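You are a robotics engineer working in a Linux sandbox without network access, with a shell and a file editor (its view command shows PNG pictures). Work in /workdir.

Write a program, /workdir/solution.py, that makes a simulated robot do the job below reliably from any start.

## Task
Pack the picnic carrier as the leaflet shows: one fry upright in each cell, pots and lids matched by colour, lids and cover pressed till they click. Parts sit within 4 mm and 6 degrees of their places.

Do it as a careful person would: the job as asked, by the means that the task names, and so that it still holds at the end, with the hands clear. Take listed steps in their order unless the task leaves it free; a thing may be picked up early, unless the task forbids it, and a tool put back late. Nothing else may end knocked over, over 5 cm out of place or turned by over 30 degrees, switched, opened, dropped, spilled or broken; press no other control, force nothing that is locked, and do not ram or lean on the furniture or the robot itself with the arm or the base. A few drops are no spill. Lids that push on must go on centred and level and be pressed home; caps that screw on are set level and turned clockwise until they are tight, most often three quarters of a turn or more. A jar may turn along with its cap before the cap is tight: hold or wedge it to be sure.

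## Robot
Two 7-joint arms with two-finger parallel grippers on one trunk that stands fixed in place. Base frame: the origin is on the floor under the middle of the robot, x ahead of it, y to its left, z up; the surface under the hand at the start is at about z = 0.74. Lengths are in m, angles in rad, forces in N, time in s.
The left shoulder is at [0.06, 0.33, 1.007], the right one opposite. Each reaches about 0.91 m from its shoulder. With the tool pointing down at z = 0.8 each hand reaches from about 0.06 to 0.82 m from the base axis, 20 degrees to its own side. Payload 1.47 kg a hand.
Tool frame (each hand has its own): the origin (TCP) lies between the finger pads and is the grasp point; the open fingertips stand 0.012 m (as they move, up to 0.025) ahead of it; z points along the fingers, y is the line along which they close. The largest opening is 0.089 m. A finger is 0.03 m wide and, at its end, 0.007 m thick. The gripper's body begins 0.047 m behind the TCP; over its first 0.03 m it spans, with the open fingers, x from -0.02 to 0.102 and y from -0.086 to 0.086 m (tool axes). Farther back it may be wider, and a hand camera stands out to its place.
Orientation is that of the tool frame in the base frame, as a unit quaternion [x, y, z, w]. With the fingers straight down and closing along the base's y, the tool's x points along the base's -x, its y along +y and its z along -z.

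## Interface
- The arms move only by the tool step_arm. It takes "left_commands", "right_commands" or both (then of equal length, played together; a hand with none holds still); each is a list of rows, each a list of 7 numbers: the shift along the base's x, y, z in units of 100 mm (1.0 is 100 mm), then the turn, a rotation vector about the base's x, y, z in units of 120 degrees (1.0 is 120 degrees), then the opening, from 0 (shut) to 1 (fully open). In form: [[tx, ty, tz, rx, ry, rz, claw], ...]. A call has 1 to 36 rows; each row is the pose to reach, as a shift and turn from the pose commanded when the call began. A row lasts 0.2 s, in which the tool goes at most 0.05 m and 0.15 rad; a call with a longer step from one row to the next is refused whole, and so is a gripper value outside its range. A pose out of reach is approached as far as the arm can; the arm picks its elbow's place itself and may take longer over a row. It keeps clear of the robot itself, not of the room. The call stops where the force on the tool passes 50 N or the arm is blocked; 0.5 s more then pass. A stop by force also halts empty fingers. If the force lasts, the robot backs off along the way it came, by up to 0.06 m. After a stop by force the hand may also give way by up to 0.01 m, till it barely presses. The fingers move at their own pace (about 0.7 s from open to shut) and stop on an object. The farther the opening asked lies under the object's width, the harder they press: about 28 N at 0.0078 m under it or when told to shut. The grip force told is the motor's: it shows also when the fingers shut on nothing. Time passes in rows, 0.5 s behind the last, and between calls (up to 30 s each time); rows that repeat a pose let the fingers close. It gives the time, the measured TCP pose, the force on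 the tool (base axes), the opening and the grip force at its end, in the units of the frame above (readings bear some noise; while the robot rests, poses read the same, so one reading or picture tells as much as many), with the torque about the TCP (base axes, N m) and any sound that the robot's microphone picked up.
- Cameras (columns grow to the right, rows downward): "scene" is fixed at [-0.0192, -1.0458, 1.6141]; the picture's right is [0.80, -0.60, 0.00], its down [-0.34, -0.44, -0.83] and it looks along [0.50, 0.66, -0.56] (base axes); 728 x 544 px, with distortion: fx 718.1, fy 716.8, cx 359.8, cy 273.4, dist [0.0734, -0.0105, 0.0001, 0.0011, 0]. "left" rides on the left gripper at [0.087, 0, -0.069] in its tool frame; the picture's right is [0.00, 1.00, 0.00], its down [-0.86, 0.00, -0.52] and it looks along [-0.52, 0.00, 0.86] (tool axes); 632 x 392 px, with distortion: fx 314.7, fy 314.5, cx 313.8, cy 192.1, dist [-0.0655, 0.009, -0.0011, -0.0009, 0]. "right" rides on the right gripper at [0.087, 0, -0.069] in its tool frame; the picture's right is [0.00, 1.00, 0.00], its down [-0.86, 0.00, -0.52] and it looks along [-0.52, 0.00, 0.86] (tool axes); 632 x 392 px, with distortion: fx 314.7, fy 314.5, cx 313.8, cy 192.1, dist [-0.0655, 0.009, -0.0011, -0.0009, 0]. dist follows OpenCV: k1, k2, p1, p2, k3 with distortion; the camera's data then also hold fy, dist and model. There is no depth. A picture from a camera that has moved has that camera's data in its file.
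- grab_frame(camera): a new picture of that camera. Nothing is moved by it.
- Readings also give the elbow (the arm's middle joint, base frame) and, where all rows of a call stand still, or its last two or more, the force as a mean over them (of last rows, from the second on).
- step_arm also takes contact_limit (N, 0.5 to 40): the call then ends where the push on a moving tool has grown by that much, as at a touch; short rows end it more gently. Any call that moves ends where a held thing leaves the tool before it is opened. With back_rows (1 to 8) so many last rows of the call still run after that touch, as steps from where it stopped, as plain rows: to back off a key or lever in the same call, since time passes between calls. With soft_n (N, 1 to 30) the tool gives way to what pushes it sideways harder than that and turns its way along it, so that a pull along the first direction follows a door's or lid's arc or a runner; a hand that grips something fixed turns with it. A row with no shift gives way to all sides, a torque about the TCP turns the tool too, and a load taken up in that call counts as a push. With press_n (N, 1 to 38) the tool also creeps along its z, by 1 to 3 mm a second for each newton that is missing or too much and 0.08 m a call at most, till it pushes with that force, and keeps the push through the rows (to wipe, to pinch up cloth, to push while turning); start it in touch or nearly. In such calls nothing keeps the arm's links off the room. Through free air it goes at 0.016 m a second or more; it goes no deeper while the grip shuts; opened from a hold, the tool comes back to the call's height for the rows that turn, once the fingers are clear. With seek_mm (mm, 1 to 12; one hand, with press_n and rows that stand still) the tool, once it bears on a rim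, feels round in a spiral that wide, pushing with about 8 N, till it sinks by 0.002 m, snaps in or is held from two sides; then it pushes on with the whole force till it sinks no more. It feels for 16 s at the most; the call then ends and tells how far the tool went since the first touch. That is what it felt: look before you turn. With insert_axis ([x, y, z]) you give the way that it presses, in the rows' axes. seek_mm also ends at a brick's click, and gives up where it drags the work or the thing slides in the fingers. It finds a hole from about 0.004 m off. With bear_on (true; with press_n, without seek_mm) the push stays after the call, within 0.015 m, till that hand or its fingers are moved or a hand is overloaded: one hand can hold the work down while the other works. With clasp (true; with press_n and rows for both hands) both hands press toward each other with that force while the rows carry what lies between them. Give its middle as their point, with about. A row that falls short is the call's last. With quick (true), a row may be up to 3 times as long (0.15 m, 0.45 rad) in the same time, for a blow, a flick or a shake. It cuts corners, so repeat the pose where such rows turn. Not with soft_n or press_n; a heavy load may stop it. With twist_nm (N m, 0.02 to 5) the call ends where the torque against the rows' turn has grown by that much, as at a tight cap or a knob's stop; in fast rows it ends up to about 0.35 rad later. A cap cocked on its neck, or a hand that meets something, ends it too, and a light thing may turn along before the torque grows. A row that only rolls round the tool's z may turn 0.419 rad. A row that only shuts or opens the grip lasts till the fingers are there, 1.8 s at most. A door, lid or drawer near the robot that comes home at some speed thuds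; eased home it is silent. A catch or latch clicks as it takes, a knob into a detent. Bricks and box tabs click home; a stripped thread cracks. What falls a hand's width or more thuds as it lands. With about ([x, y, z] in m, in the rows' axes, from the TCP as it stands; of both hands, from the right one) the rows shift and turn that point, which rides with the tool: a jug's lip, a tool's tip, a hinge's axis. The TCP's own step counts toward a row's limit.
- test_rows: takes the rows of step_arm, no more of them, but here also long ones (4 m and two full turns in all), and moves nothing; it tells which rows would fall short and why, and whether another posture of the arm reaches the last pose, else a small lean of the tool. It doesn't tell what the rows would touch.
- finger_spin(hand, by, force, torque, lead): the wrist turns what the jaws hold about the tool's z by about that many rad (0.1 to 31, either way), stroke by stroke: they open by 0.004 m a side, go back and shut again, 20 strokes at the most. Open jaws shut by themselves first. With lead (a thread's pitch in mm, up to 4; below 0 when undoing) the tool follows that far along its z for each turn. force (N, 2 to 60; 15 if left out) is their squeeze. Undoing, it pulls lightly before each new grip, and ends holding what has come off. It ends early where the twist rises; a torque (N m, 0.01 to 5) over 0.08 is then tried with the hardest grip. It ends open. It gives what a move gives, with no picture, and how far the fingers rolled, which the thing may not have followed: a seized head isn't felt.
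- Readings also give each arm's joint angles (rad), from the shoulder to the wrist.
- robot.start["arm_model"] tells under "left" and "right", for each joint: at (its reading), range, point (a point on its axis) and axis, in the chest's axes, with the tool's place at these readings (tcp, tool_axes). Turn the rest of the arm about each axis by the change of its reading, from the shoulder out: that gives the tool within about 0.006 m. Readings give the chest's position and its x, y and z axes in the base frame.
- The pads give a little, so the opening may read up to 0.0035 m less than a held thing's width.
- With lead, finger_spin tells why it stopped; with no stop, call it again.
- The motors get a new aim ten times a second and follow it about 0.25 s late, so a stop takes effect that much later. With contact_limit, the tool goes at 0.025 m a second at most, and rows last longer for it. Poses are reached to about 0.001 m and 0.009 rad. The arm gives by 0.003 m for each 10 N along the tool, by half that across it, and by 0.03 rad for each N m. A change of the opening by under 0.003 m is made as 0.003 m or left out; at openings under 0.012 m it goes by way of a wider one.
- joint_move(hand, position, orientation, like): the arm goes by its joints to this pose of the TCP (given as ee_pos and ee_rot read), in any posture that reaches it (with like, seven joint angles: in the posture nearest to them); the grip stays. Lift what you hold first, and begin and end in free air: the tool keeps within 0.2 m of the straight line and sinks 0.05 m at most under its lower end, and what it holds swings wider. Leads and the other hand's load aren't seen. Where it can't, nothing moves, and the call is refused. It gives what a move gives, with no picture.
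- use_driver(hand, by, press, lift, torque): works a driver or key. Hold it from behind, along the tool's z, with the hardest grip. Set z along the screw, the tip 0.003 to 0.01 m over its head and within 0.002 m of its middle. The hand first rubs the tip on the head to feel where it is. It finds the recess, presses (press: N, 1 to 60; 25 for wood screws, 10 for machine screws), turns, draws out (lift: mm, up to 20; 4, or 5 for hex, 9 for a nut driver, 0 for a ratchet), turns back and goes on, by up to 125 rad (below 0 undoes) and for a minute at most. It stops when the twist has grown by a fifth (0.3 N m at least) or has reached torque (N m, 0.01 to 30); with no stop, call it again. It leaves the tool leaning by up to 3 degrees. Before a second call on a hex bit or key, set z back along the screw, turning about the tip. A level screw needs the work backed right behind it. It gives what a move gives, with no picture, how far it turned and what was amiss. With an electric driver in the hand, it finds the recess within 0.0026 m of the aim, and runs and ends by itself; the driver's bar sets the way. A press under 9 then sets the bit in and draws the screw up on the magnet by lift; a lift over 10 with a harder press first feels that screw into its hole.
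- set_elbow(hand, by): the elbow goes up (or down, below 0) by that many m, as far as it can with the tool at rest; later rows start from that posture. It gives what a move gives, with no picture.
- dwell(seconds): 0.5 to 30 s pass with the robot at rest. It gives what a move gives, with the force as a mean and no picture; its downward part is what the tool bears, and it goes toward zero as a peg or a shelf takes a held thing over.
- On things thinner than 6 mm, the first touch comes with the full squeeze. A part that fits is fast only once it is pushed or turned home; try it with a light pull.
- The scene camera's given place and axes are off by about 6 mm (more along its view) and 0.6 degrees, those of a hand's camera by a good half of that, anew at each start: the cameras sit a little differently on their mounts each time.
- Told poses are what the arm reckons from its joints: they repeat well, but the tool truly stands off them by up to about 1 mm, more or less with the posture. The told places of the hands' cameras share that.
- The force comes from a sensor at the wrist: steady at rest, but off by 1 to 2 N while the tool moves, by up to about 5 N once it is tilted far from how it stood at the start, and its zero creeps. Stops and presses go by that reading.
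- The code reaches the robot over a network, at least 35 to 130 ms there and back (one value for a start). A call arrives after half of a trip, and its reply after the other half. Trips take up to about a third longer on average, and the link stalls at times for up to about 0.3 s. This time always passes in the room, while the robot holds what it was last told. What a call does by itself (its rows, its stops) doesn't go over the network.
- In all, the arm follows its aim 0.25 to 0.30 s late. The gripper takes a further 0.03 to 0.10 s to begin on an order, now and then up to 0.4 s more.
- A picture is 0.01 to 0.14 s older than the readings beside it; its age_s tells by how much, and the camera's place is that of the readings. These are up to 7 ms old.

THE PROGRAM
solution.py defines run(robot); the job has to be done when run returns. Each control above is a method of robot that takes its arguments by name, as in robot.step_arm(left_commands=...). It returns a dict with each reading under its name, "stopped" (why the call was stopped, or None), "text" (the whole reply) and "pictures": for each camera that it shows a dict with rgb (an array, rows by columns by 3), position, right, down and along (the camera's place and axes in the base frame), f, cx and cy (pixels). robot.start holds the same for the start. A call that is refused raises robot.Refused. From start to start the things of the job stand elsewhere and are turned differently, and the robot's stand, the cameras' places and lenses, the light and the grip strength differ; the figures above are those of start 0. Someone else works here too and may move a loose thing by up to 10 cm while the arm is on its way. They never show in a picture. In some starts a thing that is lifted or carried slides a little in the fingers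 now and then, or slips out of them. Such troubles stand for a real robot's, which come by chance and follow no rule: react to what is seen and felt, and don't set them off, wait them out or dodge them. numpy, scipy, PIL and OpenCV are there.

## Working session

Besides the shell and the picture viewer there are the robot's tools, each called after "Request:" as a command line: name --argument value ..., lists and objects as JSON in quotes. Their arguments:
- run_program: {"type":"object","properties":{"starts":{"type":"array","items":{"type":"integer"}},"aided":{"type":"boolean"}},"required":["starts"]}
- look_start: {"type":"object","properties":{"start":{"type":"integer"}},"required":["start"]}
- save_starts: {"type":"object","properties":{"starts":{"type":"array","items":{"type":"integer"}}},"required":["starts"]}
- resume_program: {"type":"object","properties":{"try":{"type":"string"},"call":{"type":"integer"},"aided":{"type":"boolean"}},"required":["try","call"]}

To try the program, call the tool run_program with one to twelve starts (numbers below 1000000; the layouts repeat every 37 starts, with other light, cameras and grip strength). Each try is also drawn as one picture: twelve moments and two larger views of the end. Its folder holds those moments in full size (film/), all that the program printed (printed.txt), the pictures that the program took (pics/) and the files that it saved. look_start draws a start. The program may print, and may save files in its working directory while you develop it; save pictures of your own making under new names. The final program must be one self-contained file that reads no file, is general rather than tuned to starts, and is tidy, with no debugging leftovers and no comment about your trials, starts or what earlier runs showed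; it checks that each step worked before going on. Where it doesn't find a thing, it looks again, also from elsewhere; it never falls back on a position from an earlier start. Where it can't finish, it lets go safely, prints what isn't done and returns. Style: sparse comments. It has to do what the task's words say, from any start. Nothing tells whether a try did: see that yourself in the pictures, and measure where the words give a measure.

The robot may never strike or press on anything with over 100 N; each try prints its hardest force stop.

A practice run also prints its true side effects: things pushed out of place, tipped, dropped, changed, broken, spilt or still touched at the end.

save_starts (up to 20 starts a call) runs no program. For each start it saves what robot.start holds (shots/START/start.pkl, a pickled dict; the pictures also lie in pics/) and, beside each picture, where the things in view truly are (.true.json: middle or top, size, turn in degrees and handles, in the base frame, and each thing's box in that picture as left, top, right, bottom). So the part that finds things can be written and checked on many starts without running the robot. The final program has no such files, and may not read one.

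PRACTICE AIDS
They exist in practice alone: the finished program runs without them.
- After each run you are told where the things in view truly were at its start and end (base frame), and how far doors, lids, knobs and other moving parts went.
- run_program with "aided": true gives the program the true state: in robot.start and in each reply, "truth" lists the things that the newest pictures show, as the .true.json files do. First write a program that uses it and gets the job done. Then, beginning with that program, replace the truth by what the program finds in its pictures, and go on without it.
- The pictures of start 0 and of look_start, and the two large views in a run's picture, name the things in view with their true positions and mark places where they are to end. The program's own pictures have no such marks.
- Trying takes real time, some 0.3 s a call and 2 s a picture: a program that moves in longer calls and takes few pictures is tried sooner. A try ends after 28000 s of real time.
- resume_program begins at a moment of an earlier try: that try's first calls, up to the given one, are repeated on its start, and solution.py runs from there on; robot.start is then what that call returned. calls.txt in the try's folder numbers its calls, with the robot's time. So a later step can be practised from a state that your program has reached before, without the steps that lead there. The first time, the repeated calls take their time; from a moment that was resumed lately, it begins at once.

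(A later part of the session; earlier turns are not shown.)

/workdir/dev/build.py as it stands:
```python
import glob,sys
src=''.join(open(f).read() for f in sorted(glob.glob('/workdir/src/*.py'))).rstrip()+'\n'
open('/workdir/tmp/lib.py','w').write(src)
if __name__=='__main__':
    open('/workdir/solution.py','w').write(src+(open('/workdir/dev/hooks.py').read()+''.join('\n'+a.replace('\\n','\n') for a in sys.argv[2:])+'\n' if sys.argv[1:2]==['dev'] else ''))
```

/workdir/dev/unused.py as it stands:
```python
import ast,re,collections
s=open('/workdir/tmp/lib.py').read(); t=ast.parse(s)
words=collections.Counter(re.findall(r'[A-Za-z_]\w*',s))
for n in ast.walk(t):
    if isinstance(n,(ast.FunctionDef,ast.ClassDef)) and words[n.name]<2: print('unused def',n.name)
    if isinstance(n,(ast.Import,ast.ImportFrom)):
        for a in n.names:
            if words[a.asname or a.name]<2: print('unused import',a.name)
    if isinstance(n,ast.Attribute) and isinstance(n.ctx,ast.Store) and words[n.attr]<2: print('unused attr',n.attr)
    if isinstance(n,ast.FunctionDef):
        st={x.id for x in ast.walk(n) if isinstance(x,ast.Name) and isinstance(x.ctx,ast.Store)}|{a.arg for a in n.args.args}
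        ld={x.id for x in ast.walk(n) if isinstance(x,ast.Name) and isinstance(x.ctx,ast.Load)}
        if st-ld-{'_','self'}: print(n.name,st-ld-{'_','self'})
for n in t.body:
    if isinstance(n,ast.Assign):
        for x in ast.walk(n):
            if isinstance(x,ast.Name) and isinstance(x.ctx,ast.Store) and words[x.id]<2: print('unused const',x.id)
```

Request:
run_program --starts '[337,338,339,341,342,343,344,346,347,348,349,350]'

```text
start 337: the program ran to its end; ended at 1170 s after 652 calls; force stops 0; side effects: none; picture: runs/048_start337/film.png
truly, at the start (base frame, m): carrier base middle [0.681, -0.044, 0.754], turned 79.0 degrees; mayonnaise pot middle [0.583, -0.274, 0.761], turned -97.0 degrees; horseradish pot middle [0.601, -0.442, 0.761], turned -28.0 degrees; mustard pot middle [0.612, -0.196, 0.761], turned 16.0 degrees; ice pack middle [0.573, 0.212, 0.771], turned 71.0 degrees; parmesan shaker middle [0.646, -0.306, 0.773], turned -77.0 degrees; fry holder middle [0.513, -0.09, 0.765], turned 105.0 degrees; long divider middle [0.746, 0.122, 0.771], turned -95.0 degrees; short divider middle [0.706, 0.125, 0.771], turned -95.0 degrees; short divider middle [0.666, 0.129, 0.771], turned -95.0 degrees; zucchini fry middle [0.757, 0.33, 0.762], turned -91.0 degrees; zucchini fry middle [0.754, 0.289, 0.762], turned -98.0 degrees; zucchini fry middle [0.751, 0.239, 0.762], turned -92.0 degrees; zucchini fry middle [0.865, 0.325, 0.762], turned -96.0 degrees; zucchini fry middle [0.862, 0.275, 0.762], turned -90.0 degrees; zucchini fry middle [0.858, 0.232, 0.762], turned -94.0 degrees
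truly, at the end (base frame, m): carrier base middle [0.59, -0.008, 0.754], turned 81.0 degrees; mayonnaise pot middle [0.544, -0.057, 0.767], turned -77.0 degrees; horseradish pot middle [0.553, -0.002, 0.767], turned -6.0 degrees; mustard pot middle [0.563, 0.052, 0.767], turned 35.0 degrees; ice pack middle [0.603, 0.043, 0.777], turned 81.0 degrees; parmesan shaker middle [0.64, 0.038, 0.779], turned 18.0 degrees; fry holder middle [0.613, -0.042, 0.771], turned 80.0 degrees; long divider middle [0.613, -0.042, 0.775], turned -99.0 degrees; short divider middle [0.615, -0.025, 0.775], turned -9.0 degrees; short divider middle [0.61, -0.058, 0.775], turned 170.0 degrees; zucchini fry middle [0.591, -0.073, 0.788], turned -9.0 degrees; zucchini fry middle [0.636, -0.011, 0.788], turned -9.0 degrees; zucchini fry middle [0.596, -0.039, 0.788], turned -10.0 degrees; zucchini fry middle [0.623, -0.079, 0.788], turned -10.0 degrees; zucchini fry middle [0.629, -0.045, 0.788], turned -9.0 degrees; zucchini fry middle [0.602, -0.005, 0.788], turned -9.0 degrees
652 the carrier is packed

start 338: the program ran to its end; ended at 1055 s after 544 calls; force stops 0; side effects: none; picture: runs/048_start338/film.png
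truly, at the start (base frame, m): carrier base middle [0.523, 0.013, 0.754], turned 19.0 degrees; mayonnaise pot middle [0.646, -0.154, 0.761], turned -72.0 degrees; horseradish pot middle [0.557, -0.277, 0.761], turned -35.0 degrees; mustard pot middle [0.58, -0.172, 0.761], turned -94.0 degrees; ice pack middle [0.459, 0.31, 0.771], turned 1.0 degrees; parmesan shaker middle [0.671, 0.012, 0.773], turned -22.0 degrees; fry holder middle [0.455, 0.178, 0.765], turned -94.0 degrees; long divider middle [0.648, 0.201, 0.771], turned -92.0 degrees; short divider middle [0.608, 0.203, 0.771], turned -92.0 degrees; short divider middle [0.568, 0.204, 0.771], turned -92.0 degrees; zucchini fry middle [0.643, 0.41, 0.762], turned -94.0 degrees; zucchini fry middle [0.638, 0.369, 0.762], turned -101.0 degrees; zucchini fry middle [0.631, 0.319, 0.762], turned -95.0 degrees; zucchini fry middle [0.751, 0.399, 0.762], turned -99.0 degrees; zucchini fry middle [0.744, 0.35, 0.762], turned -93.0 degrees; zucchini fry middle [0.739, 0.307, 0.762], turned -97.0 degrees
truly, at the end (base frame, m): carrier base middle [0.529, 0.018, 0.754], turned 19.0 degrees; mayonnaise pot middle [0.465, 0.035, 0.767], turned -54.0 degrees; horseradish pot middle [0.517, 0.052, 0.767], turned -17.0 degrees; mustard pot middle [0.569, 0.07, 0.767], turned -75.0 degrees; ice pack middle [0.581, 0.032, 0.777], turned 19.0 degrees; parmesan shaker middle [0.594, -0.003, 0.779], turned -18.0 degrees; fry holder middle [0.51, -0.018, 0.771], turned -161.0 degrees; long divider middle [0.511, -0.018, 0.775], turned 19.0 degrees; short divider middle [0.495, -0.023, 0.775], turned 109.0 degrees; short divider middle [0.526, -0.013, 0.775], turned -71.0 degrees; zucchini fry middle [0.535, 0.009, 0.788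], turned -72.0 degrees; zucchini fry middle [0.483, -0.047, 0.788], turned 108.0 degrees; zucchini fry middle [0.506, -0.003, 0.788], turned -162.0 degrees; zucchini fry middle [0.546, -0.023, 0.788], turned -72.0 degrees; zucchini fry middle [0.514, -0.035, 0.788], turned -70.0 degrees; zucchini fry middle [0.472, -0.014, 0.788], turned -71.0 degrees
544 the carrier is packed

start 339: the program ran to its end; ended at 1097 s after 597 calls; force stops 0; side effects: none; picture: runs/048_start339/film.png
truly, at the start (base frame, m): carrier base middle [0.635, -0.004, 0.754], turned -9.0 degrees; mayonnaise pot middle [0.512, -0.293, 0.761], turned -147.0 degrees; horseradish pot middle [0.593, -0.262, 0.761], turned 162.0 degrees; mustard pot middle [0.72, -0.138, 0.761], turned -88.0 degrees; ice pack middle [0.445, 0.277, 0.771], turned -112.0 degrees; parmesan shaker middle [0.492, -0.021, 0.773], turned 41.0 degrees; fry holder middle [0.451, 0.136, 0.765], turned -149.0 degrees; long divider middle [0.737, 0.161, 0.771], turned -87.0 degrees; short divider middle [0.697, 0.159, 0.771], turned -87.0 degrees; short divider middle [0.657, 0.157, 0.771], turned -87.0 degrees; zucchini fry middle [0.605, 0.443, 0.762], turned -88.0 degrees; zucchini fry middle [0.604, 0.401, 0.762], turned -95.0 degrees; zucchini fry middle [0.604, 0.351, 0.762], turned -89.0 degrees; zucchini fry middle [0.713, 0.445, 0.762], turned -93.0 degrees; zucchini fry middle [0.712, 0.395, 0.762], turned -87.0 degrees; zucchini fry middle [0.712, 0.351, 0.762], turned -91.0 degrees
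truly, at the end (base frame, m): carrier base middle [0.644, 0.001, 0.754], turned -9.0 degrees; mustard pot middle [0.704, 0.029, 0.767], turned -172.0 degrees; ice pack middle [0.697, -0.01, 0.777], turned -9.0 degrees; parmesan shaker middle [0.691, -0.048, 0.779], turned 31.0 degrees; fry holder middle [0.61, -0.021, 0.771], turned 171.0 degrees; long divider middle [0.61, -0.021, 0.775], turned 171.0 degrees; short divider middle [0.627, -0.023, 0.775], turned -99.0 degrees; short divider middle [0.594, -0.018, 0.775], turned -99.0 degrees; zucchini fry middle [0.608, -0.038, 0.788], turned 81.0 degrees; zucchini fry middle [0.581, 0.0, 0.788], turned -99.0 degrees; zucchini fry middle [0.614, -0.006, 0.788], turned -10.0 degrees; zucchini fry middle [0.646, -0.011, 0.788], turned -10.0 degrees; zucchini fry middle [0.575, -0.031, 0.788], turned -9.0 degrees; zucchini fry middle [0.64, -0.041, 0.788], turned -9.0 degrees; white pot lid middle [0.596, 0.047, 0.787], turned 36.0 degrees; purple pot lid middle [0.65, 0.038, 0.786], turned 148.0 degrees
501 the fry left the fingers
597 the carrier is packed

start 341: the program ran to its end; ended at 1060 s after 541 calls; force stops 0; side effects: none; picture: runs/048_start341/film.png
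truly, at the start (base frame, m): carrier base middle [0.605, 0.095, 0.754], turned 12.0 degrees; mayonnaise pot middle [0.656, -0.077, 0.761], turned -120.0 degrees; horseradish pot middle [0.499, -0.123, 0.761], turned -136.0 degrees; mustard pot middle [0.584, -0.075, 0.761], turned 90.0 degrees; ice pack middle [0.439, 0.444, 0.771], turned 168.0 degrees; parmesan shaker middle [0.717, -0.148, 0.773], turned -142.0 degrees; fry holder middle [0.471, 0.293, 0.765], turned 12.0 degrees; long divider middle [0.668, 0.283, 0.771], turned -108.0 degrees; short divider middle [0.63, 0.295, 0.771], turned -108.0 degrees; short divider middle [0.591, 0.307, 0.771], turned -108.0 degrees; zucchini fry middle [0.596, 0.51, 0.762], turned -79.0 degrees; zucchini fry middle [0.602, 0.469, 0.762], turned -86.0 degrees; zucchini fry middle [0.609, 0.42, 0.762], turned -80.0 degrees; zucchini fry middle [0.702, 0.529, 0.762], turned -84.0 degrees; zucchini fry middle [0.709, 0.48, 0.762], turned -78.0 degrees; zucchini fry middle [0.716, 0.437, 0.762], turned -82.0 degrees
truly, at the end (base frame, m): carrier base middle [0.609, 0.095, 0.754], turned 12.0 degrees; mustard pot middle [0.655, 0.143, 0.767], turned 116.0 degrees; ice pack middle [0.662, 0.102, 0.777], turned 12.0 degrees; parmesan shaker middle [0.67, 0.067, 0.779], turned -129.0 degrees; fry holder middle [0.585, 0.061, 0.771], turned 12.0 degrees; long divider middle [0.586, 0.061, 0.775], turned -168.0 degrees; short divider middle [0.569, 0.058, 0.775], turned 102.0 degrees; short divider middle [0.601, 0.065, 0.775], turned -78.0 degrees; zucchini fry middle [0.581, 0.079, 0.788], turned 12.0 degrees; zucchini fry middle [0.589, 0.046, 0.788], turned -169.0 degrees; zucchini fry middle [0.555, 0.039, 0.788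], turned 102.0 degrees; zucchini fry middle [0.614, 0.085, 0.788], turned 11.0 degrees; zucchini fry middle [0.549, 0.07, 0.788], turned 12.0 degrees; zucchini fry middle [0.622, 0.051, 0.788], turned 13.0 degrees; white pot lid middle [0.548, 0.12, 0.786], turned 118.0 degrees; purple pot lid middle [0.601, 0.132, 0.786], turned 168.0 degrees
541 the carrier is packed

start 342: the program ran to its end; ended at 1271 s after 635 calls; force stops 0; side effects: none; picture: runs/048_start342/film.png
truly, at the start (base frame, m): carrier base middle [0.637, -0.02, 0.754], turned -130.0 degrees; mayonnaise pot middle [0.592, -0.2, 0.761], turned -114.0 degrees; horseradish pot middle [0.62, -0.42, 0.761], turned 105.0 degrees; mustard pot middle [0.692, -0.215, 0.761], turned 52.0 degrees; ice pack middle [0.468, 0.221, 0.771], turned -111.0 degrees; parmesan shaker middle [0.763, -0.226, 0.773], turned 15.0 degrees; fry holder middle [0.573, 0.195, 0.765], turned -94.0 degrees; long divider middle [0.748, 0.164, 0.771], turned -85.0 degrees; short divider middle [0.709, 0.16, 0.771], turned -85.0 degrees; short divider middle [0.669, 0.157, 0.771], turned -85.0 degrees; zucchini fry middle [0.591, 0.436, 0.762], turned -105.0 degrees; zucchini fry middle [0.579, 0.397, 0.762], turned -112.0 degrees; zucchini fry middle [0.563, 0.349, 0.762], turned -106.0 degrees; zucchini fry middle [0.695, 0.407, 0.762], turned -110.0 degrees; zucchini fry middle [0.68, 0.359, 0.762], turned -104.0 degrees; zucchini fry middle [0.667, 0.318, 0.762], turned -108.0 degrees
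truly, at the end (base frame, m): carrier base middle [0.644, -0.017, 0.754], turned -129.0 degrees; mayonnaise pot middle [0.708, 0.002, 0.767], turned -139.0 degrees; horseradish pot middle [0.673, -0.04, 0.767], turned 126.0 degrees; mustard pot middle [0.638, -0.083, 0.767], turned 58.0 degrees; ice pack middle [0.607, -0.056, 0.777], turned -130.0 degrees; parmesan shaker middle [0.579, -0.032, 0.779], turned 36.0 degrees; fry holder middle [0.643, 0.023, 0.771], turned -129.0 degrees; long divider middle [0.642, 0.023, 0.775], turned -129.0 degrees; short divider middle [0.653, 0.036, 0.775], turned -39.0 degrees; short divider middle [0.632, 0.01, 0.775], turned -39.0 degrees; zucchini fry middle [0.608, 0.008, 0.788], turned -38.0 degrees; zucchini fry middle [0.629, 0.036, 0.788], turned -129.0 degrees; zucchini fry middle [0.655, 0.013, 0.788], turned -130.0 degrees; zucchini fry middle [0.675, 0.037, 0.788], turned 139.0 degrees; zucchini fry middle [0.634, -0.014, 0.788], turned 142.0 degrees; zucchini fry middle [0.65, 0.058, 0.788], turned -40.0 degrees
465 the grip on the fry missed
509 no way to the fry
635 the carrier is packed

start 343: the program ran to its end; ended at 1090 s after 548 calls; force stops 0; side effects: none; picture: runs/048_start343/film.png
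truly, at the start (base frame, m): carrier base middle [0.651, 0.013, 0.754], turned -98.0 degrees; mayonnaise pot middle [0.554, -0.227, 0.761], turned -84.0 degrees; horseradish pot middle [0.576, -0.345, 0.761], turned -99.0 degrees; mustard pot middle [0.635, -0.144, 0.761], turned -83.0 degrees; ice pack middle [0.529, 0.34, 0.771], turned -11.0 degrees; parmesan shaker middle [0.792, -0.014, 0.773], turned -151.0 degrees; fry holder middle [0.569, 0.211, 0.765], turned -102.0 degrees; long divider middle [0.747, 0.218, 0.771], turned -70.0 degrees; short divider middle [0.71, 0.205, 0.771], turned -70.0 degrees; short divider middle [0.672, 0.191, 0.771], turned -70.0 degrees; zucchini fry middle [0.685, 0.424, 0.762], turned -78.0 degrees; zucchini fry middle [0.692, 0.383, 0.762], turned -85.0 degrees; zucchini fry middle [0.699, 0.333, 0.762], turned -79.0 degrees; zucchini fry middle [0.792, 0.443, 0.762], turned -83.0 degrees; zucchini fry middle [0.799, 0.393, 0.762], turned -77.0 degrees; zucchini fry middle [0.805, 0.351, 0.762], turned -81.0 degrees
truly, at the end (base frame, m): carrier base middle [0.658, 0.013, 0.754], turned -99.0 degrees; mayonnaise pot middle [0.702, 0.062, 0.767], turned -138.0 degrees; horseradish pot middle [0.695, 0.007, 0.767], turned -63.0 degrees; mustard pot middle [0.686, -0.047, 0.767], turned -78.0 degrees; ice pack middle [0.646, -0.04, 0.777], turned 81.0 degrees; parmesan shaker middle [0.61, -0.034, 0.779], turned -144.0 degrees; fry holder middle [0.636, 0.046, 0.771], turned 81.0 degrees; long divider middle [0.637, 0.046, 0.775], turned -99.0 degrees; short divider middle [0.639, 0.062, 0.775], turned -9.0 degrees; short divider middle [0.634, 0.03, 0.775], turned -9.0 degrees; zucchini fry middle [0.62, 0.049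, 0.788], turned 171.0 degrees; zucchini fry middle [0.657, 0.078, 0.788], turned -8.0 degrees; zucchini fry middle [0.615, 0.015, 0.788], turned 171.0 degrees; zucchini fry middle [0.653, 0.045, 0.788], turned -10.0 degrees; zucchini fry middle [0.623, 0.082, 0.788], turned -8.0 degrees; zucchini fry middle [0.647, 0.01, 0.788], turned -9.0 degrees
548 the carrier is packed

start 344: the program ran to its end; ended at 1000 s after 551 calls; force stops 0; side effects: none; picture: runs/048_start344/film.png
truly, at the start (base frame, m): carrier base middle [0.656, 0.067, 0.754], turned 97.0 degrees; mayonnaise pot middle [0.602, -0.159, 0.761], turned -86.0 degrees; horseradish pot middle [0.622, -0.267, 0.761], turned 29.0 degrees; mustard pot middle [0.676, -0.108, 0.761], turned 86.0 degrees; ice pack middle [0.478, 0.294, 0.771], turned -53.0 degrees; parmesan shaker middle [0.784, -0.04, 0.773], turned 14.0 degrees; fry holder middle [0.506, 0.078, 0.765], turned 108.0 degrees; long divider middle [0.66, 0.263, 0.771], turned -87.0 degrees; short divider middle [0.62, 0.261, 0.771], turned -87.0 degrees; short divider middle [0.58, 0.259, 0.771], turned -87.0 degrees; zucchini fry middle [0.594, 0.47, 0.762], turned -79.0 degrees; zucchini fry middle [0.6, 0.429, 0.762], turned -86.0 degrees; zucchini fry middle [0.607, 0.38, 0.762], turned -80.0 degrees; zucchini fry middle [0.701, 0.489, 0.762], turned -84.0 degrees; zucchini fry middle [0.708, 0.439, 0.762], turned -78.0 degrees; zucchini fry middle [0.714, 0.396, 0.762], turned -82.0 degrees
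truly, at the end (base frame, m): carrier base middle [0.663, 0.072, 0.754], turned 97.0 degrees; mayonnaise pot middle [0.633, 0.012, 0.767], turned -78.0 degrees; horseradish pot middle [0.626, 0.067, 0.767], turned 52.0 degrees; mustard pot middle [0.619, 0.121, 0.767], turned 94.0 degrees; ice pack middle [0.66, 0.125, 0.777], turned -83.0 degrees; parmesan shaker middle [0.697, 0.129, 0.779], turned 21.0 degrees; fry holder middle [0.693, 0.046, 0.771], turned 97.0 degrees; long divider middle [0.693, 0.046, 0.775], turned 97.0 degrees; short divider middle [0.691, 0.062, 0.775], turned 7.0 degrees; short divider middle [0.695, 0.03, 0.775], turned -173.0 degrees; zucchini fry middle [0.709, 0.048, 0.788], turned -82.0 degrees; zucchini fry middle [0.704, 0.081, 0.788], turned 7.0 degrees; zucchini fry middle [0.676, 0.045, 0.788], turned -82.0 degrees; zucchini fry middle [0.673, 0.077, 0.788], turned 7.0 degrees; zucchini fry middle [0.715, 0.014, 0.788], turned 7.0 degrees; zucchini fry middle [0.682, 0.011, 0.788], turned 8.0 degrees
551 the carrier is packed

start 346: the program ran to its end; ended at 1058 s after 557 calls; force stops 0; side effects: none; picture: runs/048_start346/film.png
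truly, at the start (base frame, m): carrier base middle [0.612, 0.077, 0.754], turned -16.0 degrees; mayonnaise pot middle [0.618, -0.196, 0.761], turned -89.0 degrees; horseradish pot middle [0.505, -0.308, 0.761], turned -104.0 degrees; mustard pot middle [0.722, -0.097, 0.761], turned 115.0 degrees; ice pack middle [0.504, 0.351, 0.771], turned 65.0 degrees; parmesan shaker middle [0.765, 0.084, 0.773], turned 116.0 degrees; fry holder middle [0.529, 0.246, 0.765], turned 35.0 degrees; long divider middle [0.729, 0.273, 0.771], turned -84.0 degrees; short divider middle [0.69, 0.269, 0.771], turned -84.0 degrees; short divider middle [0.65, 0.265, 0.771], turned -84.0 degrees; zucchini fry middle [0.657, 0.483, 0.762], turned -93.0 degrees; zucchini fry middle [0.652, 0.442, 0.762], turned -100.0 degrees; zucchini fry middle [0.647, 0.393, 0.762], turned -94.0 degrees; zucchini fry middle [0.764, 0.475, 0.762], turned -98.0 degrees; zucchini fry middle [0.759, 0.426, 0.762], turned -92.0 degrees; zucchini fry middle [0.755, 0.383, 0.762], turned -96.0 degrees
truly, at the end (base frame, m): carrier base middle [0.619, 0.082, 0.754], turned -16.0 degrees; mayonnaise pot middle [0.577, 0.132, 0.767], turned -60.0 degrees; horseradish pot middle [0.63, 0.117, 0.767], turned -89.0 degrees; mustard pot middle [0.683, 0.102, 0.767], turned 160.0 degrees; ice pack middle [0.67, 0.063, 0.777], turned -16.0 degrees; parmesan shaker middle [0.661, 0.027, 0.779], turned 115.0 degrees; fry holder middle [0.584, 0.063, 0.771], turned -16.0 degrees; long divider middle [0.584, 0.063, 0.775], turned 164.0 degrees; short divider middle [0.568, 0.068, 0.775], turned -106.0 degrees; short divider middle [0.6, 0.058, 0.775], turned -106.0 degrees; zucchini fry middle [0.555, 0.088,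 0.788], turned -106.0 degrees; zucchini fry middle [0.588, 0.08, 0.788], turned -16.0 degrees; zucchini fry middle [0.579, 0.047, 0.788], turned 165.0 degrees; zucchini fry middle [0.548, 0.057, 0.788], turned 164.0 degrees; zucchini fry middle [0.619, 0.072, 0.788], turned 165.0 degrees; zucchini fry middle [0.61, 0.039, 0.788], turned 165.0 degrees
164 the grip on the purple lid missed
557 the carrier is packed

start 347: the program ran to its end; ended at 1217 s after 688 calls; force stops 0; side effects: none; picture: runs/048_start347/film.png
truly, at the start (base frame, m): carrier base middle [0.639, -0.121, 0.754], turned -112.0 degrees; mayonnaise pot middle [0.584, -0.394, 0.761], turned -66.0 degrees; horseradish pot middle [0.56, -0.5, 0.761], turned -150.0 degrees; mustard pot middle [0.693, -0.293, 0.761], turned -141.0 degrees; ice pack middle [0.445, 0.114, 0.771], turned 50.0 degrees; parmesan shaker middle [0.583, -0.298, 0.773], turned 45.0 degrees; fry holder middle [0.466, -0.005, 0.765], turned -112.0 degrees; long divider middle [0.717, 0.08, 0.771], turned -95.0 degrees; short divider middle [0.677, 0.084, 0.771], turned -95.0 degrees; short divider middle [0.637, 0.087, 0.771], turned -95.0 degrees; zucchini fry middle [0.519, 0.292, 0.762], turned -76.0 degrees; zucchini fry middle [0.527, 0.252, 0.762], turned -83.0 degrees; zucchini fry middle [0.537, 0.203, 0.762], turned -77.0 degrees; zucchini fry middle [0.625, 0.317, 0.762], turned -81.0 degrees; zucchini fry middle [0.634, 0.268, 0.762], turned -75.0 degrees; zucchini fry middle [0.643, 0.225, 0.762], turned -79.0 degrees
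truly, at the end (base frame, m): carrier base middle [0.62, -0.091, 0.754], turned -111.0 degrees; horseradish pot middle [0.655, -0.104, 0.767], turned -126.0 degrees; mustard pot middle [0.635, -0.155, 0.767], turned -133.0 degrees; ice pack middle [0.598, -0.139, 0.777], turned -111.0 degrees; parmesan shaker middle [0.563, -0.126, 0.779], turned 54.0 degrees; fry holder middle [0.605, -0.052, 0.771], turned -111.0 degrees; long divider middle [0.606, -0.052, 0.775], turned -111.0 degrees; short divider middle [0.611, -0.037, 0.775], turned -21.0 degrees; short divider middle [0.6, -0.067, 0.775], turned -20.0 degrees; zucchini fry middle [0.59, -0.047, 0.788], turned -111.0 degrees; zucchini fry middle [0.622, -0.058, 0.788], turned 159.0 degrees; zucchini fry middle [0.633, -0.028, 0.788], turned -20.0 degrees; zucchini fry middle [0.578, -0.079, 0.788], turned 159.0 degrees; zucchini fry middle [0.601, -0.017, 0.788], turned 69.0 degrees; zucchini fry middle [0.61, -0.09, 0.788], turned 160.0 degrees; white pot lid middle [0.675, -0.053, 0.786], turned 30.0 degrees
688 the carrier is packed

start 348: the program ran to its end; ended at 1249 s after 675 calls; force stops 0; side effects: none; picture: runs/048_start348/film.png
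truly, at the start (base frame, m): carrier base middle [0.675, 0.061, 0.754], turned 177.0 degrees; mayonnaise pot middle [0.683, -0.174, 0.761], turned 168.0 degrees; horseradish pot middle [0.603, -0.358, 0.761], turned -153.0 degrees; mustard pot middle [0.598, -0.141, 0.761], turned -91.0 degrees; ice pack middle [0.521, 0.182, 0.771], turned 159.0 degrees; parmesan shaker middle [0.762, -0.059, 0.773], turned 142.0 degrees; fry holder middle [0.498, -0.011, 0.765], turned 152.0 degrees; long divider middle [0.708, 0.266, 0.771], turned -85.0 degrees; short divider middle [0.668, 0.263, 0.771], turned -85.0 degrees; short divider middle [0.628, 0.259, 0.771], turned -85.0 degrees; zucchini fry middle [0.606, 0.464, 0.762], turned -77.0 degrees; zucchini fry middle [0.613, 0.424, 0.762], turned -84.0 degrees; zucchini fry middle [0.621, 0.374, 0.762], turned -78.0 degrees; zucchini fry middle [0.711, 0.486, 0.762], turned -82.0 degrees; zucchini fry middle [0.72, 0.437, 0.762], turned -76.0 degrees; zucchini fry middle [0.728, 0.394, 0.762], turned -80.0 degrees
truly, at the end (base frame, m): carrier base middle [0.682, 0.061, 0.754], turned 177.0 degrees; horseradish pot middle [0.68, 0.024, 0.767], turned -156.0 degrees; mustard pot middle [0.625, 0.027, 0.767], turned -79.0 degrees; ice pack middle [0.629, 0.067, 0.777], turned 177.0 degrees; parmesan shaker middle [0.632, 0.105, 0.779], turned 155.0 degrees; fry holder middle [0.714, 0.088, 0.771], turned 177.0 degrees; long divider middle [0.714, 0.088, 0.775], turned 177.0 degrees; short divider middle [0.697, 0.089, 0.775], turned -93.0 degrees; short divider middle [0.731, 0.088, 0.775], turned -92.0 degrees; zucchini fry middle [0.715, 0.106, 0.788], turned -3.0 degrees; zucchini fry middle [0.714, 0.07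, 0.788], turned -4.0 degrees; zucchini fry middle [0.684, 0.106, 0.788], turned -4.0 degrees; zucchini fry middle [0.68, 0.073, 0.788], turned -3.0 degrees; zucchini fry middle [0.746, 0.07, 0.788], turned -2.0 degrees; zucchini fry middle [0.748, 0.103, 0.788], turned -4.0 degrees; white pot lid middle [0.736, 0.021, 0.786], turned 169.0 degrees
461 the fry is not where it was
675 the carrier is packed

start 349: the program ran to its end; ended at 1031 s after 581 calls; force stops 0; side effects: none; picture: runs/048_start349/film.png
truly, at the start (base frame, m): carrier base middle [0.589, 0.091, 0.754], turned -83.0 degrees; mayonnaise pot middle [0.446, -0.07, 0.761], turned -71.0 degrees; horseradish pot middle [0.565, -0.202, 0.761], turned 123.0 degrees; mustard pot middle [0.631, -0.071, 0.761], turned -151.0 degrees; ice pack middle [0.456, 0.407, 0.771], turned 41.0 degrees; parmesan shaker middle [0.744, 0.083, 0.773], turned -157.0 degrees; fry holder middle [0.494, 0.263, 0.765], turned 91.0 degrees; long divider middle [0.696, 0.283, 0.771], turned -85.0 degrees; short divider middle [0.656, 0.279, 0.771], turned -85.0 degrees; short divider middle [0.616, 0.276, 0.771], turned -85.0 degrees; zucchini fry middle [0.624, 0.524, 0.762], turned -108.0 degrees; zucchini fry middle [0.609, 0.486, 0.762], turned -115.0 degrees; zucchini fry middle [0.591, 0.439, 0.762], turned -109.0 degrees; zucchini fry middle [0.726, 0.488, 0.762], turned -113.0 degrees; zucchini fry middle [0.708, 0.442, 0.762], turned -107.0 degrees; zucchini fry middle [0.692, 0.401, 0.762], turned -111.0 degrees
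truly, at the end (base frame, m): carrier base middle [0.597, 0.088, 0.754], turned -83.0 degrees; mayonnaise pot middle [0.626, 0.147, 0.767], turned -48.0 degrees; mustard pot middle [0.64, 0.038, 0.767], turned -144.0 degrees; ice pack middle [0.6, 0.034, 0.777], turned 97.0 degrees; parmesan shaker middle [0.563, 0.03, 0.779], turned -166.0 degrees; fry holder middle [0.566, 0.115, 0.771], turned -84.0 degrees; long divider middle [0.567, 0.116, 0.775], turned -84.0 degrees; short divider middle [0.565, 0.132, 0.775], turned 6.0 degrees; short divider middle [0.569, 0.099, 0.775], turned -174.0 degrees; zucchini fry middle [0.579, 0.152, 0.788], turned 6.0 degrees; zucchini fry middle [0.55, 0.111, 0.788], turned -83.0 degrees; zucchini fry middle [0.582, 0.119, 0.788], turned 6.0 degrees; zucchini fry middle [0.546, 0.148, 0.788], turned 6.0 degrees; zucchini fry middle [0.585, 0.084, 0.788], turned 7.0 degrees; zucchini fry middle [0.553, 0.08, 0.788], turned 97.0 degrees; white pot lid middle [0.626, 0.148, 0.787], turned -57.0 degrees
581 the carrier is packed

start 350: the program ran to its end; ended at 1062 s after 591 calls; force stops 0; side effects: none; picture: runs/048_start350/film.png
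truly, at the start (base frame, m): carrier base middle [0.614, 0.05, 0.754], turned -178.0 degrees; mayonnaise pot middle [0.674, -0.192, 0.761], turned -110.0 degrees; horseradish pot middle [0.687, -0.297, 0.761], turned 43.0 degrees; mustard pot middle [0.629, -0.096, 0.761], turned 74.0 degrees; ice pack middle [0.49, 0.397, 0.771], turned -120.0 degrees; parmesan shaker middle [0.746, -0.08, 0.773], turned 179.0 degrees; fry holder middle [0.529, 0.233, 0.765], turned 52.0 degrees; long divider middle [0.711, 0.216, 0.771], turned -106.0 degrees; short divider middle [0.672, 0.227, 0.771], turned -106.0 degrees; short divider middle [0.634, 0.238, 0.771], turned -106.0 degrees; zucchini fry middle [0.671, 0.436, 0.762], turned -73.0 degrees; zucchini fry middle [0.68, 0.396, 0.762], turned -80.0 degrees; zucchini fry middle [0.692, 0.347, 0.762], turned -74.0 degrees; zucchini fry middle [0.775, 0.465, 0.762], turned -78.0 degrees; zucchini fry middle [0.787, 0.416, 0.762], turned -72.0 degrees; zucchini fry middle [0.797, 0.374, 0.762], turned -76.0 degrees
truly, at the end (base frame, m): carrier base middle [0.62, 0.053, 0.754], turned -178.0 degrees; mustard pot middle [0.567, 0.015, 0.767], turned 76.0 degrees; ice pack middle [0.566, 0.055, 0.777], turned -178.0 degrees; parmesan shaker middle [0.566, 0.093, 0.779], turned -164.0 degrees; fry holder middle [0.65, 0.082, 0.771], turned -178.0 degrees; long divider middle [0.651, 0.082, 0.775], turned -178.0 degrees; short divider middle [0.667, 0.083, 0.775], turned -88.0 degrees; short divider middle [0.634, 0.081, 0.775], turned -88.0 degrees; zucchini fry middle [0.649, 0.098, 0.788], turned 1.0 degrees; zucchini fry middle [0.65, 0.065, 0.788], turned 0.0 degrees; zucchini fry middle [0.682, 0.101, 0.788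], turned 2.0 degrees; zucchini fry middle [0.616, 0.097, 0.788], turned 2.0 degrees; zucchini fry middle [0.619, 0.064, 0.788], turned -178.0 degrees; zucchini fry middle [0.683, 0.065, 0.788], turned 2.0 degrees; white pot lid middle [0.676, 0.018, 0.786], turned -139.0 degrees; purple pot lid middle [0.621, 0.017, 0.786], turned -120.0 degrees
591 the carrier is packed
```

```bash
cd /workdir && cat dev/ck.py | head -20; python dev/ck.py <<'E'
337 590 -8 81 613 -42 80 591 -73 -9 636 -11 -9 596 -39 -10 623 -79 -10 629 -45 -9 602 -5 -9
338 529 18 19 510 -18 -161 535 9 -72 483 -47 108 506 -3 -162 546 -23 -72 514 -35 -70 472 -14 -71
339 644 1 -9 610 -21 171 608 -38 81 581 0 -99 614 -6 -10 646 -11 -10 575 -31 -9 640 -41 -9
341 609 95 12 585 61 12 581 79 12 589 46 -169 555 39 102 614 85 11 549 70 12 622 51 13
342 644 -17 -129 643 23 -129 608 8 -38 629 36 -129 655 13 -130 675 37 139 634 -14 142 650 58 -40
343 658 13 -99 636 46 81 620 49 171 657 78 -8 615 15 171 653 45 -10 623 82 -8 647 10 -9
344 663 72 97 693 46 97 709 48 -82 704 81 7 676 45 -82 673 77 7 715 14 7 682 11 8
346 619 82 -16 584 63 -16 555 88 -106 588 80 -16 579 47 165 548 57 164 619 72 165 610 39 165
347 620 -91 -111 605 -52 -111 590 -47 -111 622 -58 159 633 -28 -20 578 -79 159 601 -17 69 610 -90 160
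348 682 61 177 714 88 177 715 106 -3 714 70 -4 684 106 -4 680 73 -3 746 70 -2 748 103 -4
349 597 88 -83 566 115 -84 579 152 6 550 111 -83 582 119 6 546 148 6 585 84 7 553 80 97
350 620 53 -178 650 82 -178 649 98 1 650 65 0 682 101 2 616 97 2 619 64 -178 683 65 2
E
grep -c "" runs/048_start347/log.txt; for s in 342 347 348; do echo == $s; grep "TROUBLE\|RECOVERED\|STRAIGHT.*True\]\|STRAIGHT.*True,\|PARK" runs/048_start$s/log.txt | cut -c1-190; done
```

```text
"""stdin lines: start  base x y yaw | holder x y yaw | fry x y yaw ... -> offsets from holder cells and from the base's ideal cells"""
import sys,numpy as np
def R(a): a=np.radians(a); return np.array([[np.cos(a),-np.sin(a)],[np.sin(a),np.cos(a)]])
C=np.array([(x,y) for x in (-33,0,33) for y in (-16.5,16.5)])
for l in sys.stdin:
    v=[float(x) for x in l.replace('|',' ').split()]
    if not v: continue
    b,h,*F=np.array(v[1:]).reshape(-1,3); out=[]; w=0
    for f in F:
        p=R(-h[2])@(f[:2]-h[:2]); d=min((p-c for c in C),key=np.linalg.norm)
        p=R(-b[2])@(f[:2]-b[:2])-(-30,-27.5); e=min((p-c for c in C),key=np.linalg.norm)
        out.append('%.1f/%.1f/%+d'%(np.linalg.norm(d),np.linalg.norm(e),(f[2]-h[2]+45)%90-45))
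    print(int(v[0]),' '.join(out))
337 1.4/1.1/+1 1.7/2.3/+1 0.8/0.4/+0 1.7/2.0/+0 0.3/0.5/+1 1.7/1.9/+1
338 1.1/0.6/-1 2.9/3.0/-1 1.5/2.0/-1 0.6/0.4/-1 2.0/1.9/+1 1.7/1.5/+0
339 0.9/0.6/+0 1.1/0.9/+0 1.9/1.6/-1 1.4/1.0/-1 1.1/1.6/+0 1.5/1.9/+0
341 1.9/1.4/+0 1.3/0.3/-1 1.5/1.5/+0 1.0/0.3/-1 0.4/1.3/+0 1.5/1.8/+1
342 1.4/0.4/+1 2.9/2.0/+0 0.9/0.7/-1 2.0/1.9/-2 1.4/1.6/+1 1.4/1.7/-1
343 0.5/0.9/+0 2.0/1.1/+1 1.1/2.1/+0 1.7/1.3/-1 2.0/1.4/+1 0.8/1.8/+0
344 0.4/1.4/+1 1.4/2.4/+0 1.2/2.1/+1 0.5/0.9/+0 2.0/1.1/+0 1.4/0.4/+1
346 1.8/0.9/+0 1.3/0.9/+0 0.5/1.4/+1 0.8/1.7/+0 2.6/1.4/+1 1.5/0.3/+1
347 1.0/0.4/+0 1.6/1.8/+0 1.2/0.7/+1 2.1/1.0/+0 1.8/0.8/+0 1.9/1.4/+1
348 1.5/2.7/+0 1.8/1.5/-1 2.1/2.8/-1 0.3/1.0/+0 0.2/1.4/+1 0.3/1.6/-1
349 2.5/2.9/+0 2.3/1.5/+1 2.3/2.6/+0 1.9/2.9/+0 0.9/1.5/+1 0.5/0.8/+1
350 0.6/0.6/-1 0.8/0.4/-2 1.4/1.9/+0 0.6/0.5/+0 1.4/2.4/+0 1.8/1.3/+0
1038
== 342
[465 1154s] TROUBLE the grip on the fry missed
[481 1194s] RECOVERED (647.9 366.8 760.4 yaw 86.3 tilt 90.2) 24.7s
[495 1517s]   plan left cost 7.2 w 19 pick[2.5 lean 45 bear -11 slack 252 open 34] place[2.3 lean -45 bear 73 slack 119 open 28 seat None drop 0.0] PARK (510.0 70.0 740.0 yaw -135.0 tilt 0.0
[509 1568s] TROUBLE no way to the fry
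[510 1633s]   plan left cost 6.7 w 19 pick[2.2 lean 45 bear -11 slack 247 open 34] place[2.5 lean -45 bear 73 slack 121 open 28 seat None drop 0.0] PARK (510.0 70.0 816.0 yaw 45.0 tilt 180.0
[525 1769s]   plan left cost 7.0 w 19 pick[2.2 lean 45 bear -11 slack 252 open 34] place[2.4 lean -45 bear -74 slack 145 open 28 seat None drop 0.0] PARK (540.0 210.0 740.0 yaw 90.0 tilt 0.0
== 347
== 348
[461 1153s] TROUBLE the fry is not where it was
[474 1190s] RECOVERED (614.5 -143.1 747.8 yaw -122.0 tilt 89.6) 34.1s
```

View /workdir/runs/048_start342/film.png

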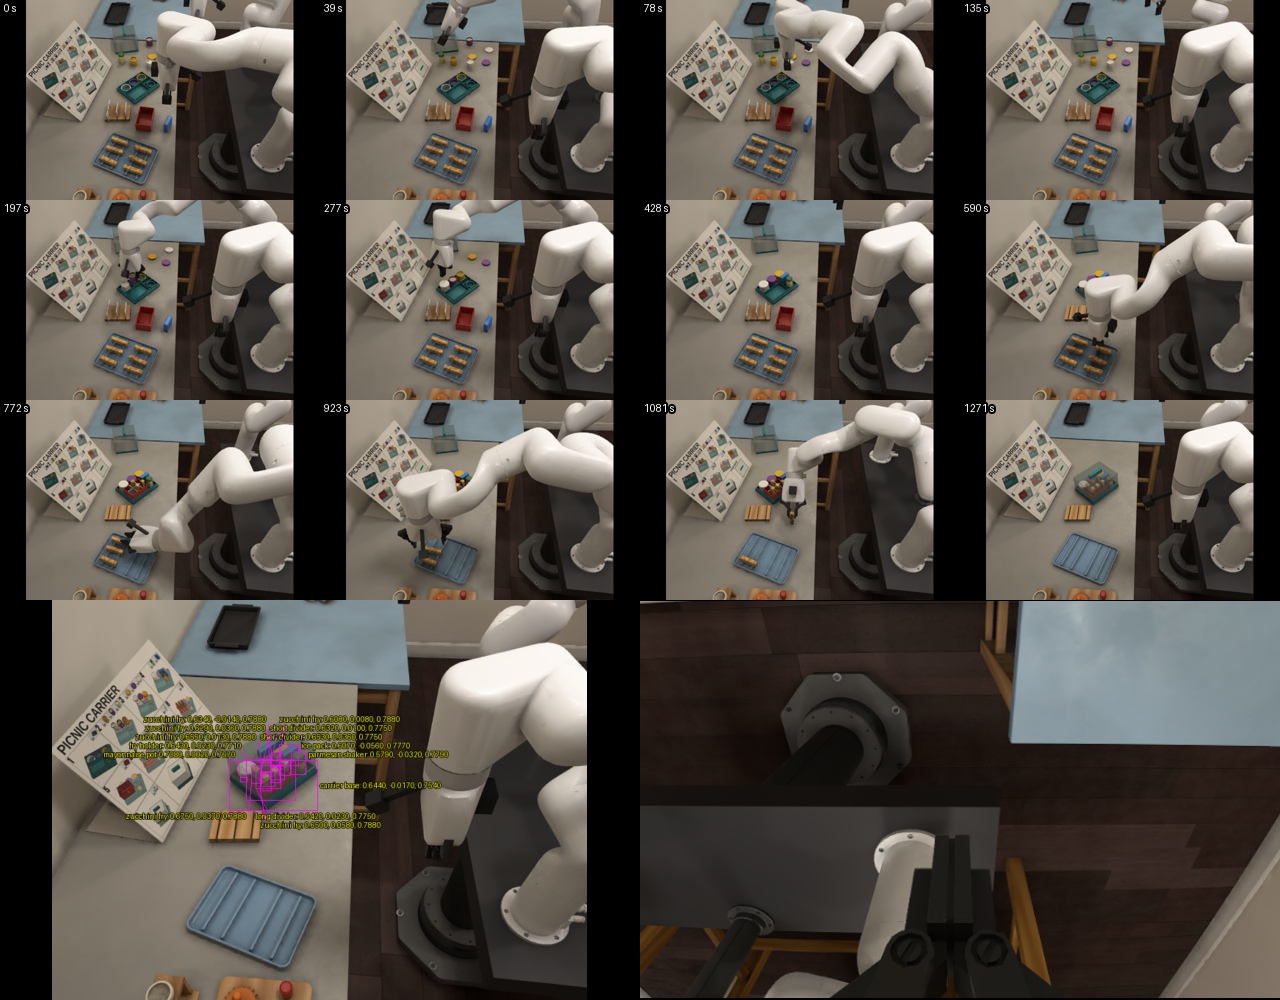

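```bash
cd /workdir
cp -r src tmp/src_bak7; python dev/build.py; wc -l solution.py; awk 'length>120' solution.py; python dev/unused.py; python -m pyflakes solution.py 2>&1 | head; grep -n "#" solution.py | grep -v "^[0-9]*:# ----"; grep -n "open(\|pickle\|imwrite\|truth\|print(" solution.py; sed -n 1,40p solution.py
```

```text
2016 solution.py
unused def run
python3.13: No module named pyflakes
258:# A fry is a wedge whose only parallel faces lie across its x; these are the radii of its end, every 10 degrees.
317:# hue, its tolerance, least and greatest saturation; all against the table's colour
892:        # Rows count from the commanded pose, which stands off the measured one while the tool pushes.
1291:        # The rim of the base looks like that of a seated cover.
1475:    # moving
1547:    # looking
1658:    # handling
1739:            # Feel for what it lies on, and leave room for the tips to advance as they close.
1761:            # Leaning outward in an end slot, a divider would take the rack along.
1771:            # Let go from a slanting hand, a fry lands a little farther along the fingers.
1893:        # What a thing leans on may come along.
1509:            print(trouble)
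2004:            print(trouble)
2016:    print("not done: " + ", ".join(thing.name for thing in left) if left else "the carrier is packed")
"""Pack the picnic carrier. Lengths are in mm; poses are 4x4 matrices in the robot's base frame."""
from collections import namedtuple
from contextlib import contextmanager, suppress
from copy import copy
from functools import cache
from itertools import combinations, product

import cv2
import numpy as np
from numpy.linalg import inv, norm
from scipy.ndimage import gaussian_filter, gaussian_filter1d, maximum_filter1d
from scipy.spatial.transform import Rotation

TABLE = 740.0
SPAN = 88.9
UP = np.array([0.0, 0.0, 1.0])
PADS = 20 * UP


class Trouble(Exception):
    """A step did not work out."""


# ---------------------------------------------------------------- geometry

def rot(vector):
    return Rotation.from_rotvec(vector).as_matrix()


def rotvec(R):
    return Rotation.from_matrix(R[:3, :3]).as_rotvec()


def pose(x=0.0, y=0.0, z=0.0, yaw=0.0, pitch=0.0, roll=0.0):
    T = np.eye(4)
    T[:3, :3] = Rotation.from_euler("ZYX", [yaw, pitch, roll], degrees=True).as_matrix()
    T[:3, 3] = x, y, z
    return T
```

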